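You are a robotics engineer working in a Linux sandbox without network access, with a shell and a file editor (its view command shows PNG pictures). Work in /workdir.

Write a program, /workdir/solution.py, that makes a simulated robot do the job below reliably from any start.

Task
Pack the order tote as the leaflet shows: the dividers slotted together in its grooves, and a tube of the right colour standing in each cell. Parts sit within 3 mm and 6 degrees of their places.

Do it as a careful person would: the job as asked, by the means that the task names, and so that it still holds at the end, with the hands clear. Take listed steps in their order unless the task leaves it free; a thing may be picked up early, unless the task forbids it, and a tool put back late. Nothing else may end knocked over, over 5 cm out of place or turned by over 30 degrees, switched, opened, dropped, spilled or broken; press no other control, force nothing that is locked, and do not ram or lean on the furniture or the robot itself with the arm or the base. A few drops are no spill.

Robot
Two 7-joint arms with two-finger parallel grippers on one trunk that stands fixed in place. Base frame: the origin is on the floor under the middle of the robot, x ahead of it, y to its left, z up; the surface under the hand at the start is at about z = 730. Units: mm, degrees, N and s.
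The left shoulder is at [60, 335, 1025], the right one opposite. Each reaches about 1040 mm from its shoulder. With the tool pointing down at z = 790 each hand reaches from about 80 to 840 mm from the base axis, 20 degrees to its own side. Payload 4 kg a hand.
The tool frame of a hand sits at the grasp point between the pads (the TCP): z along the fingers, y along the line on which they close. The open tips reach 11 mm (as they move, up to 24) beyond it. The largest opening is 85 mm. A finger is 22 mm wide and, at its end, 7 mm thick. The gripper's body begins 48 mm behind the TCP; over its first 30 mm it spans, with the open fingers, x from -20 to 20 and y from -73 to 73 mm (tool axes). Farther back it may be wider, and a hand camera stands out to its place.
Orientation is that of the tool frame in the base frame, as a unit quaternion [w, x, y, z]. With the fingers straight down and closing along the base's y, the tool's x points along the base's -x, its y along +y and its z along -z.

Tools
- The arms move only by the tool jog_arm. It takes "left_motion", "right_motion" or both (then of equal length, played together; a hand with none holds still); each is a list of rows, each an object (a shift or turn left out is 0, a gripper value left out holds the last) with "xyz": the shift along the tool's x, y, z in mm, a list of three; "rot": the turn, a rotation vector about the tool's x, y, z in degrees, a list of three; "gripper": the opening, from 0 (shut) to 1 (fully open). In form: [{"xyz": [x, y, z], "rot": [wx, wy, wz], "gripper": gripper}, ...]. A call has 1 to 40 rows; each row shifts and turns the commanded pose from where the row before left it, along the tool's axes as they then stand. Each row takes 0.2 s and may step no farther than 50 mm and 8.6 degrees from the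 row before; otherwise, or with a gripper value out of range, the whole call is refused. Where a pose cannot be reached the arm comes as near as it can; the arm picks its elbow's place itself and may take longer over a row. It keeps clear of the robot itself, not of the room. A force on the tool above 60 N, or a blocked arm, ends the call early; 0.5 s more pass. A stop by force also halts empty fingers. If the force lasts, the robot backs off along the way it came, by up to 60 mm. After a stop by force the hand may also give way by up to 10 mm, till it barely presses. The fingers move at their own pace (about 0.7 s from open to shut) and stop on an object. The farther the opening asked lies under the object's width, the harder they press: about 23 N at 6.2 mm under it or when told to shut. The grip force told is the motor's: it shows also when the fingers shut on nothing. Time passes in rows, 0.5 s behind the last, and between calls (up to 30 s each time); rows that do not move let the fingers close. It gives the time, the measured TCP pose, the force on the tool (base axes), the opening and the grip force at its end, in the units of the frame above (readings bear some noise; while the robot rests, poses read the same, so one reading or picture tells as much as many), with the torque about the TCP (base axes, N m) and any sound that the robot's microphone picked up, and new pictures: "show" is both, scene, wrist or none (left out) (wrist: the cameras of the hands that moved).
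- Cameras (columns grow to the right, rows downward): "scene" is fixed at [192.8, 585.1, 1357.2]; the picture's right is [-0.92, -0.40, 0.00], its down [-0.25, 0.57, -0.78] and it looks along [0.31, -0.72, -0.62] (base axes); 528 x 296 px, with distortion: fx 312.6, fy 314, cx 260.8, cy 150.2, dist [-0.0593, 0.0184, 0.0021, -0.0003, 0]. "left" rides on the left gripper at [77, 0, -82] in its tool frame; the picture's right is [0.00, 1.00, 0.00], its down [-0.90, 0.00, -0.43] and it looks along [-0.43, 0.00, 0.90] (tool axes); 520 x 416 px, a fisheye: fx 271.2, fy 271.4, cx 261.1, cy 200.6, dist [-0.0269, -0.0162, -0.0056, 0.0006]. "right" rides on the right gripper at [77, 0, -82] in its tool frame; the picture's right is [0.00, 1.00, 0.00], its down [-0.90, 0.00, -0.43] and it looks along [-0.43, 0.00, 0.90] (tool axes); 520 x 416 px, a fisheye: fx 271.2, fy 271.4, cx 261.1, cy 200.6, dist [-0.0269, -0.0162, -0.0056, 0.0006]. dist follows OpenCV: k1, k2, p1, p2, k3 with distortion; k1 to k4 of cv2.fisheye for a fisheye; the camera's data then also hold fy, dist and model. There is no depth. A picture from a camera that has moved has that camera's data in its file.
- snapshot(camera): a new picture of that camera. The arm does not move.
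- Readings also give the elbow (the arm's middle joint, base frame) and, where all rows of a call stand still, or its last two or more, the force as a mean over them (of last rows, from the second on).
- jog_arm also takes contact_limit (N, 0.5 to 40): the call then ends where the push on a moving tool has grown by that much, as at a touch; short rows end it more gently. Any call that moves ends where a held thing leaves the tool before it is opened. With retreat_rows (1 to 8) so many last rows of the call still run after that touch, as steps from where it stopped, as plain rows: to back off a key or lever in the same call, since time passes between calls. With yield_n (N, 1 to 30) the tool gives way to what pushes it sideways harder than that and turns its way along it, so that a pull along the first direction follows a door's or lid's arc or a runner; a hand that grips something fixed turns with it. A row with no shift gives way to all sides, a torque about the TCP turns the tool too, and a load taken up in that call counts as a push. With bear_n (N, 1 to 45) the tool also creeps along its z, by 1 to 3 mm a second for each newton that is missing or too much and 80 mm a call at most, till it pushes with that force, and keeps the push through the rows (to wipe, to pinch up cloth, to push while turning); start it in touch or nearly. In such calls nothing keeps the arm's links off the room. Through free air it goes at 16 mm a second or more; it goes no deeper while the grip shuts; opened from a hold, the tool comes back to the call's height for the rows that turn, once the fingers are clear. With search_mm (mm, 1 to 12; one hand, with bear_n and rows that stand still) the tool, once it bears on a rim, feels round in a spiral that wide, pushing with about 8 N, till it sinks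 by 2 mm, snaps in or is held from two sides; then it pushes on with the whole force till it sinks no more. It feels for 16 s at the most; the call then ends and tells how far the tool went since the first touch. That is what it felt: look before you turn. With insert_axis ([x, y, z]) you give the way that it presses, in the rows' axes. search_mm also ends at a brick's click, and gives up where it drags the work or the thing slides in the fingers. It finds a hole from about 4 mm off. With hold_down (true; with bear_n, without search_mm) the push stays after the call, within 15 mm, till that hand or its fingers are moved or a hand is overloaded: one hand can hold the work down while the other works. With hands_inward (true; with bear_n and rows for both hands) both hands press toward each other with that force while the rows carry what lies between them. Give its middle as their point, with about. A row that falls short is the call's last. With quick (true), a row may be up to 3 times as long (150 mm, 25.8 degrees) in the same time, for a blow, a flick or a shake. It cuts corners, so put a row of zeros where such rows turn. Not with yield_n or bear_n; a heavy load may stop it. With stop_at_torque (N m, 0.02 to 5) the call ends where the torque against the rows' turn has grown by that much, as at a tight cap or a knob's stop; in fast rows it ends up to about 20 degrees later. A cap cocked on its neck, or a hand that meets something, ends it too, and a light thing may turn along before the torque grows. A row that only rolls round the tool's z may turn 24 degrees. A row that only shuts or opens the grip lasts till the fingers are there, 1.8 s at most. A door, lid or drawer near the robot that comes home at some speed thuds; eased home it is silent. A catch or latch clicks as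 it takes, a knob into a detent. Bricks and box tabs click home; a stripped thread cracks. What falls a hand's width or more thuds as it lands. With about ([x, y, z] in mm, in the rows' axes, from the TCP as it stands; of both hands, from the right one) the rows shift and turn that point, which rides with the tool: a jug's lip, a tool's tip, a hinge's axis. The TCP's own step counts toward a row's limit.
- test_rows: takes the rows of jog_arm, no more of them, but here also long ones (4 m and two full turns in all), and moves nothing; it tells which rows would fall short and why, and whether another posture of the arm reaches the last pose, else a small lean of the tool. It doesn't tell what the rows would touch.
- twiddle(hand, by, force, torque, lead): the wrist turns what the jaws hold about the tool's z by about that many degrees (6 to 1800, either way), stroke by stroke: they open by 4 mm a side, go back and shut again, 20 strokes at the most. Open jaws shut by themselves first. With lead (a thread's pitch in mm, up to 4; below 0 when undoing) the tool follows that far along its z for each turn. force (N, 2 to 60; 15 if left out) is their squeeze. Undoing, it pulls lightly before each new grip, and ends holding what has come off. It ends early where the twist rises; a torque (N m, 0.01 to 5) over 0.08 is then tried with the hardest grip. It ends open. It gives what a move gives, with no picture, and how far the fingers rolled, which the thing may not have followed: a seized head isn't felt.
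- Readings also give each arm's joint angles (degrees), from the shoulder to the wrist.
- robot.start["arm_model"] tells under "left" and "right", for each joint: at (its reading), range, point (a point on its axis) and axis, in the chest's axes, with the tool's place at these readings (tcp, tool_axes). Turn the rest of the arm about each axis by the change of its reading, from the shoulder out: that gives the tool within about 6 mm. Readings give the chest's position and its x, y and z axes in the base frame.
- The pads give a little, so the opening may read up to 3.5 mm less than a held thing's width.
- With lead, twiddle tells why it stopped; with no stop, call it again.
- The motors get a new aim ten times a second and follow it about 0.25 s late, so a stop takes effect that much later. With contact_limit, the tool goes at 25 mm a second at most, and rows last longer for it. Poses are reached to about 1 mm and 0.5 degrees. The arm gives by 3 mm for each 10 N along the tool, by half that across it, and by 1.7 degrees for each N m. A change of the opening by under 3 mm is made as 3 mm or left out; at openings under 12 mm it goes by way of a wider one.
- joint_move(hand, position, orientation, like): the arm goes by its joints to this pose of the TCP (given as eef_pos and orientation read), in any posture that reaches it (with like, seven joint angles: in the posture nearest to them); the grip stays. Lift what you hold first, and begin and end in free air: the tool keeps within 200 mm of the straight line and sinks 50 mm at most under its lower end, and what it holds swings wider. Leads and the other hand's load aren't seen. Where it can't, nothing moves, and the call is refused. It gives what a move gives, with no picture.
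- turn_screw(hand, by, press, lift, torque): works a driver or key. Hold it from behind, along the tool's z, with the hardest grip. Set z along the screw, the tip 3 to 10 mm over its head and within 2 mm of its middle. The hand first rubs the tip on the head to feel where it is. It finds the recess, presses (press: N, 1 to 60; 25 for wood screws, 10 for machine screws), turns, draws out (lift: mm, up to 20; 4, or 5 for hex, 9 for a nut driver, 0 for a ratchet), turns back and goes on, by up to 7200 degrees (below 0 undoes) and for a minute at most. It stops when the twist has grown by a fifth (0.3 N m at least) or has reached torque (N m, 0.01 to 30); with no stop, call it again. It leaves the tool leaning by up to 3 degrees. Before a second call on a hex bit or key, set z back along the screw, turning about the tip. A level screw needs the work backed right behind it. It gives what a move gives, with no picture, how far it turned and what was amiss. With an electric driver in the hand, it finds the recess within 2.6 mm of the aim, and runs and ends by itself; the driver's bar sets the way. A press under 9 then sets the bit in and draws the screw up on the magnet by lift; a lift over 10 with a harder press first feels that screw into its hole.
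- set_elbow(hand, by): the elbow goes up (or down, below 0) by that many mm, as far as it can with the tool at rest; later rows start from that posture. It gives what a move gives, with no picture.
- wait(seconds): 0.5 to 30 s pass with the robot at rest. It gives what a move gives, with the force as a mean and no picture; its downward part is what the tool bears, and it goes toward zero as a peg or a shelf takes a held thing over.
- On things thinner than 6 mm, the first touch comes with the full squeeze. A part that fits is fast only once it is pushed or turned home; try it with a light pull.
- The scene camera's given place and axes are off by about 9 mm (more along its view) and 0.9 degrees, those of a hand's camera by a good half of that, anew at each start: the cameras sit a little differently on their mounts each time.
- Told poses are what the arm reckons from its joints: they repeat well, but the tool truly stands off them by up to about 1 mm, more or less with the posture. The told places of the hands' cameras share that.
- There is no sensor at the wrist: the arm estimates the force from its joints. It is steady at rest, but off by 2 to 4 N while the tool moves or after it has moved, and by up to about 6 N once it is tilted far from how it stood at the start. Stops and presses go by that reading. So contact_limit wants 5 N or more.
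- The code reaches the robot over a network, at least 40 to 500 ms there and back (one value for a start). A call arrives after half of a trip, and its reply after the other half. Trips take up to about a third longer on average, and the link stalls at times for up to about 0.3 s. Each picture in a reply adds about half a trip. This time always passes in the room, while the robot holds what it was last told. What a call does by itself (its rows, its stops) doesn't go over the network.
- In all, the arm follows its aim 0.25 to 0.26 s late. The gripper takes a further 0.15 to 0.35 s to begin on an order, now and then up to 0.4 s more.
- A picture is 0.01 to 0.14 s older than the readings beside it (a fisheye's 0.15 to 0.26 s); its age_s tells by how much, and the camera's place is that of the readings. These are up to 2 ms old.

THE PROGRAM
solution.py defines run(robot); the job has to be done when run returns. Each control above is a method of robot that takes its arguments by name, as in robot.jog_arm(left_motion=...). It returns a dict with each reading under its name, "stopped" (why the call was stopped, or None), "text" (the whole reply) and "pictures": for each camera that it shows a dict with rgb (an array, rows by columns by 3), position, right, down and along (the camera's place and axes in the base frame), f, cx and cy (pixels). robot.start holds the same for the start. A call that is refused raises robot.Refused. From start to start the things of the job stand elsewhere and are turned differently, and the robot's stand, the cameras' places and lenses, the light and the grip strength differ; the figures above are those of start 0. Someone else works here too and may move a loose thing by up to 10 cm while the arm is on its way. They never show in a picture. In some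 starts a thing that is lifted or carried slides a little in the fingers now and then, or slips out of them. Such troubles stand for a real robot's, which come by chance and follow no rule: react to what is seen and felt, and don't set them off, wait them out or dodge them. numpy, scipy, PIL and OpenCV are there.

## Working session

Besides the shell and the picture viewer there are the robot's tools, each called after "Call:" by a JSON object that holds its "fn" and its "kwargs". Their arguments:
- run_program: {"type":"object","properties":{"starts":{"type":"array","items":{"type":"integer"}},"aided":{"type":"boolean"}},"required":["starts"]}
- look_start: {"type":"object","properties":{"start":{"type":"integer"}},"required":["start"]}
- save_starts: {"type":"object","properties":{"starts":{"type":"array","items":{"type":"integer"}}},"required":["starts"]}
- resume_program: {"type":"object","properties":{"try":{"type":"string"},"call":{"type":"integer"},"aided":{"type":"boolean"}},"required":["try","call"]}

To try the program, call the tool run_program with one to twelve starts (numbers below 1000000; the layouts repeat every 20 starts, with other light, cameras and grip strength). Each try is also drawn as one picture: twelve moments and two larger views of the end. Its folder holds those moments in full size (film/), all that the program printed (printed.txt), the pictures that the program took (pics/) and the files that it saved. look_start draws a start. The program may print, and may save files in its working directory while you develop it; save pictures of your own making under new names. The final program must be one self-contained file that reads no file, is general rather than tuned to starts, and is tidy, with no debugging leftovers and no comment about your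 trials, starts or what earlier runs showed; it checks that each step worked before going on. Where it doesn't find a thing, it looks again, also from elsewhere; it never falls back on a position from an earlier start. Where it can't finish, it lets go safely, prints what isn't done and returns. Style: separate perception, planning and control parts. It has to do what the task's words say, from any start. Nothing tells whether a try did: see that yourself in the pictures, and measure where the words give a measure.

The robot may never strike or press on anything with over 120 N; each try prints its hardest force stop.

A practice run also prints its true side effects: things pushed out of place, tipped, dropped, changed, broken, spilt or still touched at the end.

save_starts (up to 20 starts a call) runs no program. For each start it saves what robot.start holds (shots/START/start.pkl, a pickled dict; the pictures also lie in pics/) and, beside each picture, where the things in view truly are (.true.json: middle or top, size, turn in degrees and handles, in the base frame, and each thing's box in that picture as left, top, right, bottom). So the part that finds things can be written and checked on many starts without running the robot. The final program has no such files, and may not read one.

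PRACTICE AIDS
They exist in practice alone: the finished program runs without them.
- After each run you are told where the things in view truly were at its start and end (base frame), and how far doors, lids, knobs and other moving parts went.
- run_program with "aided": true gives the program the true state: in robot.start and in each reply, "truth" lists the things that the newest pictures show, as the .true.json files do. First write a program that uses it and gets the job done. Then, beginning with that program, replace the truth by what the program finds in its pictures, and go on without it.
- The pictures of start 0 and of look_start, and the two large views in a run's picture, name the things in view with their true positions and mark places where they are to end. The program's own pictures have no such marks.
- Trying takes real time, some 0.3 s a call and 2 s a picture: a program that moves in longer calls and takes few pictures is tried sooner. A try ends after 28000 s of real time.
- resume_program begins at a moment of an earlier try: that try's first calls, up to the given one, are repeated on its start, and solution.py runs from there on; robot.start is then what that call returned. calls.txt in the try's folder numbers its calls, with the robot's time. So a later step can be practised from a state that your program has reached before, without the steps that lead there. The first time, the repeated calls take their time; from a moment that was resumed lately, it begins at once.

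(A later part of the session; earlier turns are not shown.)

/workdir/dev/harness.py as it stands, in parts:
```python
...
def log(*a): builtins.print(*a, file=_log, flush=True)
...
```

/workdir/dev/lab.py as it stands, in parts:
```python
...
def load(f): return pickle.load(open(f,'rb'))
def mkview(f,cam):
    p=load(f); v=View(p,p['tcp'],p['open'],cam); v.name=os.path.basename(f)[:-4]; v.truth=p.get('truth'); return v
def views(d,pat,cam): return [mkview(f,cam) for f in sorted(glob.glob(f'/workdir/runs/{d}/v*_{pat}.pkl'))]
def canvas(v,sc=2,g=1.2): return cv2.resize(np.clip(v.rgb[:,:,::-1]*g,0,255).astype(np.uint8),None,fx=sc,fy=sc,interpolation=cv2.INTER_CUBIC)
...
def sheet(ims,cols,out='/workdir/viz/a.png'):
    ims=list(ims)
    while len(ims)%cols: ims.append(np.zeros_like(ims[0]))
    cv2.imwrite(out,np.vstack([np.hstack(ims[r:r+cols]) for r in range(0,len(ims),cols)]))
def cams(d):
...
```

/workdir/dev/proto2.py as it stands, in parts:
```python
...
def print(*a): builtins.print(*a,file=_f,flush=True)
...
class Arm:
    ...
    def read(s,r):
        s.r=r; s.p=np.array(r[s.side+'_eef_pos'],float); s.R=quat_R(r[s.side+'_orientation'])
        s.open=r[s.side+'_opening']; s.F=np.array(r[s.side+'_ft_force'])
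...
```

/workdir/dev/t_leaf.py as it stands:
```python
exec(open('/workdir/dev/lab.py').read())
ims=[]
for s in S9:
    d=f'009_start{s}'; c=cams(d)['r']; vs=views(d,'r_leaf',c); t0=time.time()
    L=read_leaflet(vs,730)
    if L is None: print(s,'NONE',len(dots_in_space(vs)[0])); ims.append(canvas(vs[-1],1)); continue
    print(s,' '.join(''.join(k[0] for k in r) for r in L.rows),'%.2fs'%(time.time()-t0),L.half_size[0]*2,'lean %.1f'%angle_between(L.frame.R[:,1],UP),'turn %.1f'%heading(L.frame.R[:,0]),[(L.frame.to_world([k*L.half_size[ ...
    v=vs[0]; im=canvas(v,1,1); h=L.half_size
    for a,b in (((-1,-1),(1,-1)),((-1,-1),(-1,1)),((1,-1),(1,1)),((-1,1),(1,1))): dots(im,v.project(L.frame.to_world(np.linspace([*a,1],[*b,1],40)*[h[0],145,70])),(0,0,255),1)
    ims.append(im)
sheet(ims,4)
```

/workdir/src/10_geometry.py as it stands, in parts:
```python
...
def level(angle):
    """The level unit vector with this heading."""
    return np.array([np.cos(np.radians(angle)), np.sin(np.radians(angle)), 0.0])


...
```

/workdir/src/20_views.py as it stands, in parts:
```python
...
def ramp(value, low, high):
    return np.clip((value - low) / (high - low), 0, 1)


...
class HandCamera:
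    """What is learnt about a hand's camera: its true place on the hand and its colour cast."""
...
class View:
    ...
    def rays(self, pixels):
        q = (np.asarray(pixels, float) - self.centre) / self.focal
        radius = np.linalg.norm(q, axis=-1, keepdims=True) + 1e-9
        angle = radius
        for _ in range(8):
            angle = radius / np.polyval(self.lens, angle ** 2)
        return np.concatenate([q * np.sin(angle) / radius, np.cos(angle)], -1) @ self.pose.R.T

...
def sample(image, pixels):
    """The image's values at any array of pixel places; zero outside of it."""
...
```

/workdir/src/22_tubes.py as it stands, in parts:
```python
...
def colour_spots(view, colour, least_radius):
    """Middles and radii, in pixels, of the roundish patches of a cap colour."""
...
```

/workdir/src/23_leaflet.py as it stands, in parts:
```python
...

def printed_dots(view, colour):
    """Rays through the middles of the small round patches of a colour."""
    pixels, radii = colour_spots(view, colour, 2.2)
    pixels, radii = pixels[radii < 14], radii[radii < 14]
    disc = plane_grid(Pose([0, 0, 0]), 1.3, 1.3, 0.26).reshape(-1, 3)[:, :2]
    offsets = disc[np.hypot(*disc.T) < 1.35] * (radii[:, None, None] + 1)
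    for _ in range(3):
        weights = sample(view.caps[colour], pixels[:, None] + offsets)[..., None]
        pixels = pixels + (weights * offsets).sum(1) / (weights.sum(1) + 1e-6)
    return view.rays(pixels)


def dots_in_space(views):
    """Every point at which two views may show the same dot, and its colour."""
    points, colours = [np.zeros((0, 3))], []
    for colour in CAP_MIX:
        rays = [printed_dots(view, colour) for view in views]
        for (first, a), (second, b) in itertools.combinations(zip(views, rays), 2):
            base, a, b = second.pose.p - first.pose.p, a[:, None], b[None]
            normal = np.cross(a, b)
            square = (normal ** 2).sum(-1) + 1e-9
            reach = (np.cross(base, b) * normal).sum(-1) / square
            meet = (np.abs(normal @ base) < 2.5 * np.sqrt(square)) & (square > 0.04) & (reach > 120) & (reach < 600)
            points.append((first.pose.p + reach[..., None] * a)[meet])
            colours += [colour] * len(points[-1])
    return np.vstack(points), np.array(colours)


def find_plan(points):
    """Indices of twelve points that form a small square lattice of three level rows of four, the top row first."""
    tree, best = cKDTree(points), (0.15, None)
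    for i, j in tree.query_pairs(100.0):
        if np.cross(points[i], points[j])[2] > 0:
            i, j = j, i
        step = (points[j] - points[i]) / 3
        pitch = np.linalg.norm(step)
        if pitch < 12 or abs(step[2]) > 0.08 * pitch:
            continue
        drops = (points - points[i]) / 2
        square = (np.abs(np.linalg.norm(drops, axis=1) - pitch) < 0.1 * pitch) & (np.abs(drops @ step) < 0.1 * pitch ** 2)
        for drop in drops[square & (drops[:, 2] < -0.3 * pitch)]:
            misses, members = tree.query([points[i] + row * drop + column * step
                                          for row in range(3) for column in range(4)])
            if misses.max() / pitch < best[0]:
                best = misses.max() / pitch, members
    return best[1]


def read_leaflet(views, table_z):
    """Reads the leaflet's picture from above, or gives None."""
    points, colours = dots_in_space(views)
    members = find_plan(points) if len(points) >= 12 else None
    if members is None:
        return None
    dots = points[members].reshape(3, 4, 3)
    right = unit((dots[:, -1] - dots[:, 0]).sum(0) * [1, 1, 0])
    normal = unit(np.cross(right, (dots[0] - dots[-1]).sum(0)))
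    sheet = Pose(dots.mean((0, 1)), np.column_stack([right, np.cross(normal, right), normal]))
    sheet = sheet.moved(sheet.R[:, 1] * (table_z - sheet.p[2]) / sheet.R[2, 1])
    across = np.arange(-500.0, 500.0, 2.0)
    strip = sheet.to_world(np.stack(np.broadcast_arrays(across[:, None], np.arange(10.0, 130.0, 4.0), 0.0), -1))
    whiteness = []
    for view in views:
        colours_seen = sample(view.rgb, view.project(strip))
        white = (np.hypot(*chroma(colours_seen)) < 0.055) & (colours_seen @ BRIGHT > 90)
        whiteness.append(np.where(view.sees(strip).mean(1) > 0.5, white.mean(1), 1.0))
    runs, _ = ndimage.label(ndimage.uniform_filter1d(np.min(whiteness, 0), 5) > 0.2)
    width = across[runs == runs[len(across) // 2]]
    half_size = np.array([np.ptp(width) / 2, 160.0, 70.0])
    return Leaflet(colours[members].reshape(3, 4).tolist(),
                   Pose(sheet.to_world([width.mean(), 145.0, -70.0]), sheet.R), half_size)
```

```bash
cd /workdir; python3 - <<'E'
p='src/23_leaflet.py'; s=open(p).read()
a=s.index('def printed_dots'); b=s.index('def dots_in_space')
s=s[:a]+'''def printed_dots(view, colour):
    """Rays through the middles of the small round patches of a colour."""
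    pixels, radii = colour_spots(view, colour, 2.2)
    pixels, radii = pixels[radii < 14], radii[radii < 14]
    ring = np.array([level(angle)[:2] for angle in range(0, 360, 15)])
    for _ in range(6):
        inside = sum(sample(view.caps[colour], pixels[:, None] + ring * (radii[:, None, None] + beyond))
                     for beyond in (0.0, 0.7, 1.4))
        pixels = pixels + 0.8 * (inside[..., None] * ring).mean(1)
    return view.rays(pixels)


'''+s[b:]
a=s.index('def find_plan'); b=s.index('def read_leaflet')
s=s[:a]+'''def find_plan(points):
    """Indices of twelve points that form a small square lattice of three level rows of four, the top row first."""
    tree, best = cKDTree(points), (0.2, None)
    places = np.array([(1.0, row, column) for row in range(3) for column in range(4)])
    for i, j in tree.query_pairs(100.0):
        if np.cross(points[i], points[j])[2] > 0:
            i, j = j, i
        step = (points[j] - points[i]) / 3
        pitch = np.linalg.norm(step)
        if pitch < 12 or abs(step[2]) > 0.15 * pitch:
            continue
        drops = (points - points[i]) / 2
        square = (np.abs(np.linalg.norm(drops, axis=1) / pitch - 1) < 0.2) & (np.abs(drops @ step) < 0.2 * pitch ** 2)
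        for drop in drops[square & (drops[:, 2] < -0.3 * pitch)]:
            members = tree.query(places @ [points[i], drop, step])[1]
            lattice = places @ np.linalg.lstsq(places, points[members], rcond=None)[0]
            miss = np.linalg.norm(lattice - points[members], axis=1).max() / pitch
            if miss < best[0] and len(set(members)) == 12:
                best = miss, members
    return best[1]


'''+s[b:]
open(p,'w').write(s)
E
rm -f viz/a.png; python3 dev/t_leaf.py
```

```text
1 NONE 84
2 rrbg yrbb yyrg 0.03s 422.0 lean 29.3 turn -89.0 [array([204., 299.]), array([ 212., -123.])]
3 rrbg yrbb yyrg 0.03s 424.0 lean 30.4 turn -93.8 [array([217., 185.]), array([ 189., -238.])]
5 rrbg yrbb yyrg 0.03s 422.0 lean 29.4 turn -85.5 [array([159., 204.]), array([ 192., -217.])]
8 rrbg yrbb yyrg 0.07s 422.0 lean 29.6 turn -84.4 [array([176., 294.]), array([ 217., -126.])]
9 rrbg yrbb yyrg 0.03s 424.0 lean 29.3 turn -88.3 [array([201., 307.]), array([ 213., -117.])]
11 rrbg yrbb yyrg 0.03s 422.0 lean 30.0 turn -92.9 [array([165., 251.]), array([ 144., -170.])]
13 rrbg yrbb yyrg 0.06s 420.0 lean 29.6 turn -100.8 [array([221., 188.]), array([ 143., -225.])]
16 rrbg yrbb yyrg 0.03s 422.0 lean 29.4 turn -103.9 [array([251., 240.]), array([ 149., -170.])]
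17 rrbg yrbb yyrg 0.04s 418.0 lean 29.8 turn -88.5 [array([137., 188.]), array([ 148., -230.])]
18 rrbg yrbb yyrg 0.03s 420.0 lean 29.8 turn -95.4 [array([183., 196.]), array([ 144., -223.])]
19 rrbg yrbb yyrg 0.03s 424.0 lean 29.8 turn -89.6 [array([153., 177.]), array([ 156., -247.])]
```

```bash
cd /workdir
cat > /tmp/u.py <<'E'
exec(open('/workdir/dev/lab.py').read())
ims=[]
d='009_start3'; c=cams(d)['r']; vs=views(d,'r_rack',c)
ims=[canvas(v,1.3,1.2) for v in vs[:3]]
for d,pat in (('008_start11','*d0x*'),('008_start11','*d0y*'),('008_start14','*d1y*')):
    f=sorted(glob.glob(f'/workdir/runs/{d}/{pat}.pkl')); print(f)
    p=load(f[0]); print(p.keys())
    ims.append(cv2.resize(np.clip(p['rgb'][:,:,::-1]*1.2,0,255).astype(np.uint8),None,fx=1.3,fy=1.3,interpolation=cv2.INTER_CUBIC))
sheet(ims,3)
E
rm -f viz/a.png; python3 /tmp/u.py
```

```text
['/workdir/runs/008_start11/d0x.pkl']
dict_keys(['position', 'right', 'down', 'along', 'f', 'cx', 'cy', 'fy', 'dist', 'model', 'age_s', 'rgb', 'tcp', 'R', 'open', 'truth'])
['/workdir/runs/008_start11/d0y.pkl']
dict_keys(['position', 'right', 'down', 'along', 'f', 'cx', 'cy', 'fy', 'dist', 'model', 'age_s', 'rgb', 'tcp', 'R', 'open', 'truth'])
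['/workdir/runs/008_start14/d1y.pkl']
dict_keys(['position', 'right', 'down', 'along', 'f', 'cx', 'cy', 'fy', 'dist', 'model', 'age_s', 'rgb', 'tcp', 'R', 'open', 'truth'])
```

View /workdir/viz/a.png

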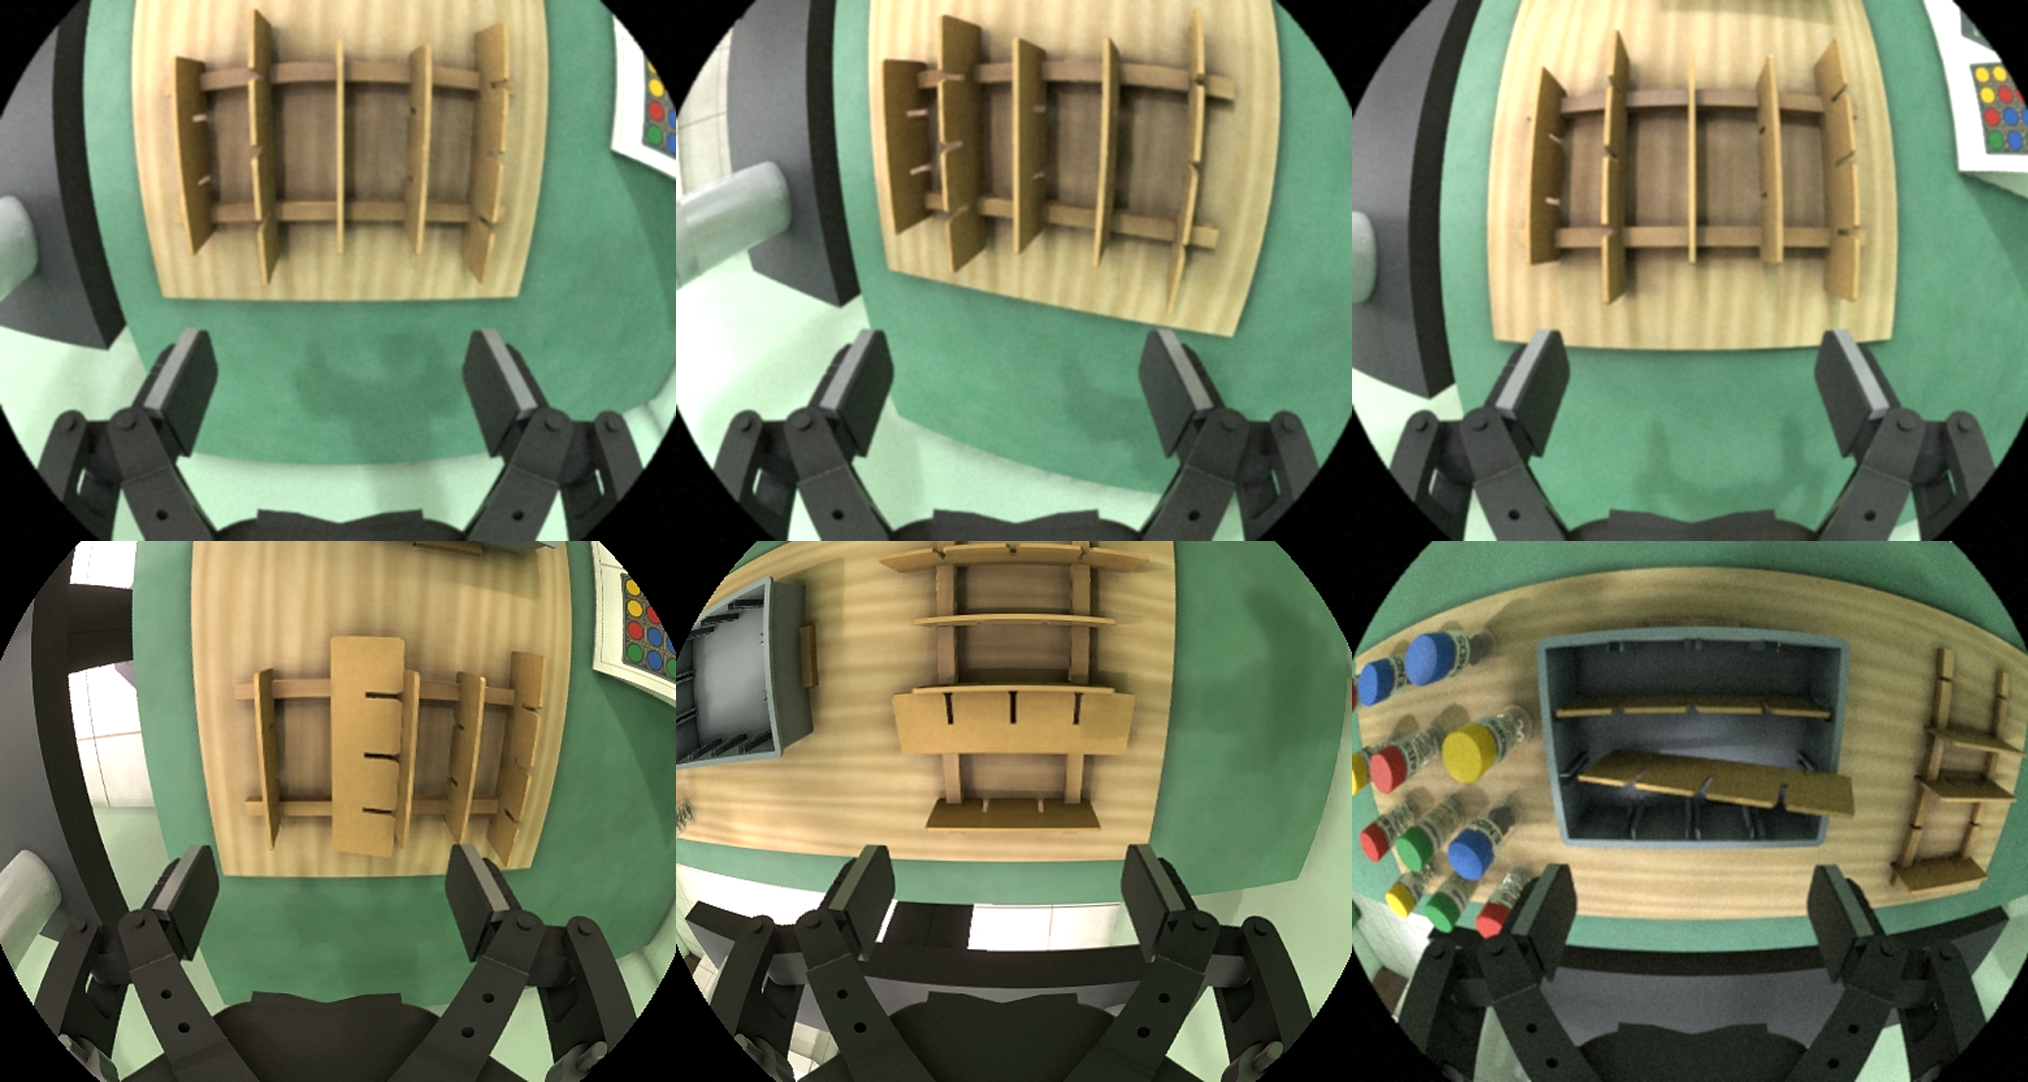

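```bash
cd /workdir; cat > /tmp/u.py <<'E'
exec(open('/workdir/dev/lab.py').read())
ims=[]
def card(v):
    rgb=cv2.GaussianBlur(v.rgb,(0,0),0.7)+2
    L=np.log(rgb)
    return L[...,1]-L[...,2], L[...,0]-L[...,1], L.mean(2)
for s in (1,5,13,16,18,19):
    d=f'009_start{s}'; c=cams(d)['r']; vs=views(d,'r_rack',c)
    v=vs[1]; y,r,l=card(v)
    cm=lambda a,lo,hi:cv2.applyColorMap((ramp(a,lo,hi)*255).astype(np.uint8),cv2.COLORMAP_TURBO)
    ims+=[canvas(v,1)[:280,60:480],cm(y,0.1,0.9)[:280,60:480],cm(y-0.9*r,-0.1,0.5)[:280,60:480]][:3]
sheet([ims[i] for i in (0,1,2,3,4,5,6,7,8,9,10,11,12,13,14,15,16,17)],6)
im=cv2.imread('viz/a.png'); cv2.imwrite('viz/a.png',cv2.resize(im,None,fx=0.8,fy=0.8,interpolation=cv2.INTER_AREA))
E
rm -f viz/a.png; python3 /tmp/u.py
```

```text
(no output)
```

View /workdir/viz/a.png

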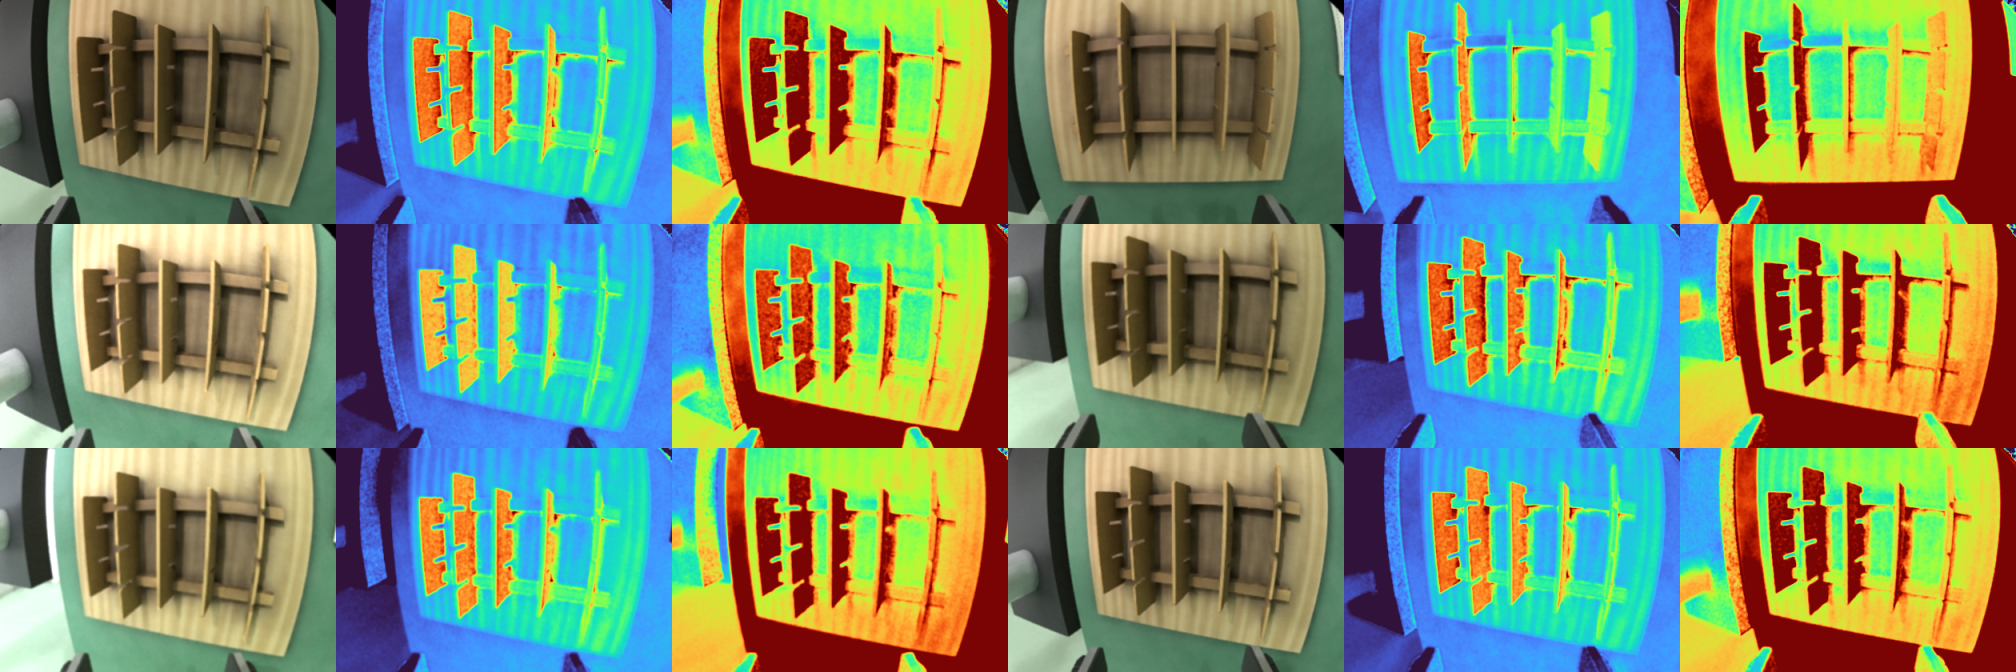

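```bash
cd /workdir; cat > /tmp/u.py <<'E'
exec(open('/workdir/dev/lab.py').read())
def card_colour(rgb):
    red, green, blue = np.moveaxis(np.log(cv2.GaussianBlur(rgb, (0, 0), 0.6) + 2), -1, 0)
    warm = red - green
    ochre = green - blue - 0.5 * warm
    brown = ramp(warm, 0.03, 0.1) * ramp(warm, 0.55, 0.45) * ramp(rgb.max(-1), 14, 22)
    board = np.full_like(ochre, 0.28)
    for _ in range(3):
        plain = brown * (ochre < board + 0.05) * (ochre > 0.08) + 1e-3
        board = cv2.blur(cv2.blur(plain * np.clip(ochre, 0.1, 0.4), (71, 71)), (71, 71)) / cv2.blur(cv2.blur(plain, (71, 71)), (71, 71))
    return brown * ramp(ochre - board, 0.04, 0.13), board
ims=[]
def add(v):
    C,b=card_colour(v.rgb); print(b[100,260].round(2),end=' ')
    ims.extend([canvas(v,1)[:300],cv2.cvtColor((C*v.clear*255).astype(np.uint8),cv2.COLOR_GRAY2BGR)[:300]])
for s,k in ((1,0),(5,1),(13,2),(19,3),(16,0)):
    d=f'009_start{s}'; c=cams(d)['r']; vs=views(d,'r_rack',c); add(vs[min(k,len(vs)-1)])
for d,pat in (('008_start11','d0x'),('008_start11','d0y'),('008_start14','d1y')):
    c=HandCamera(); add(mkview(f'/workdir/runs/{d}/{pat}.pkl',c))
sheet(ims,4)
E
rm -f viz/a.png; python3 /tmp/u.py
```

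```text
0.21 0.21 0.17 0.21 0.22 0.28 0.29 0.34 
```

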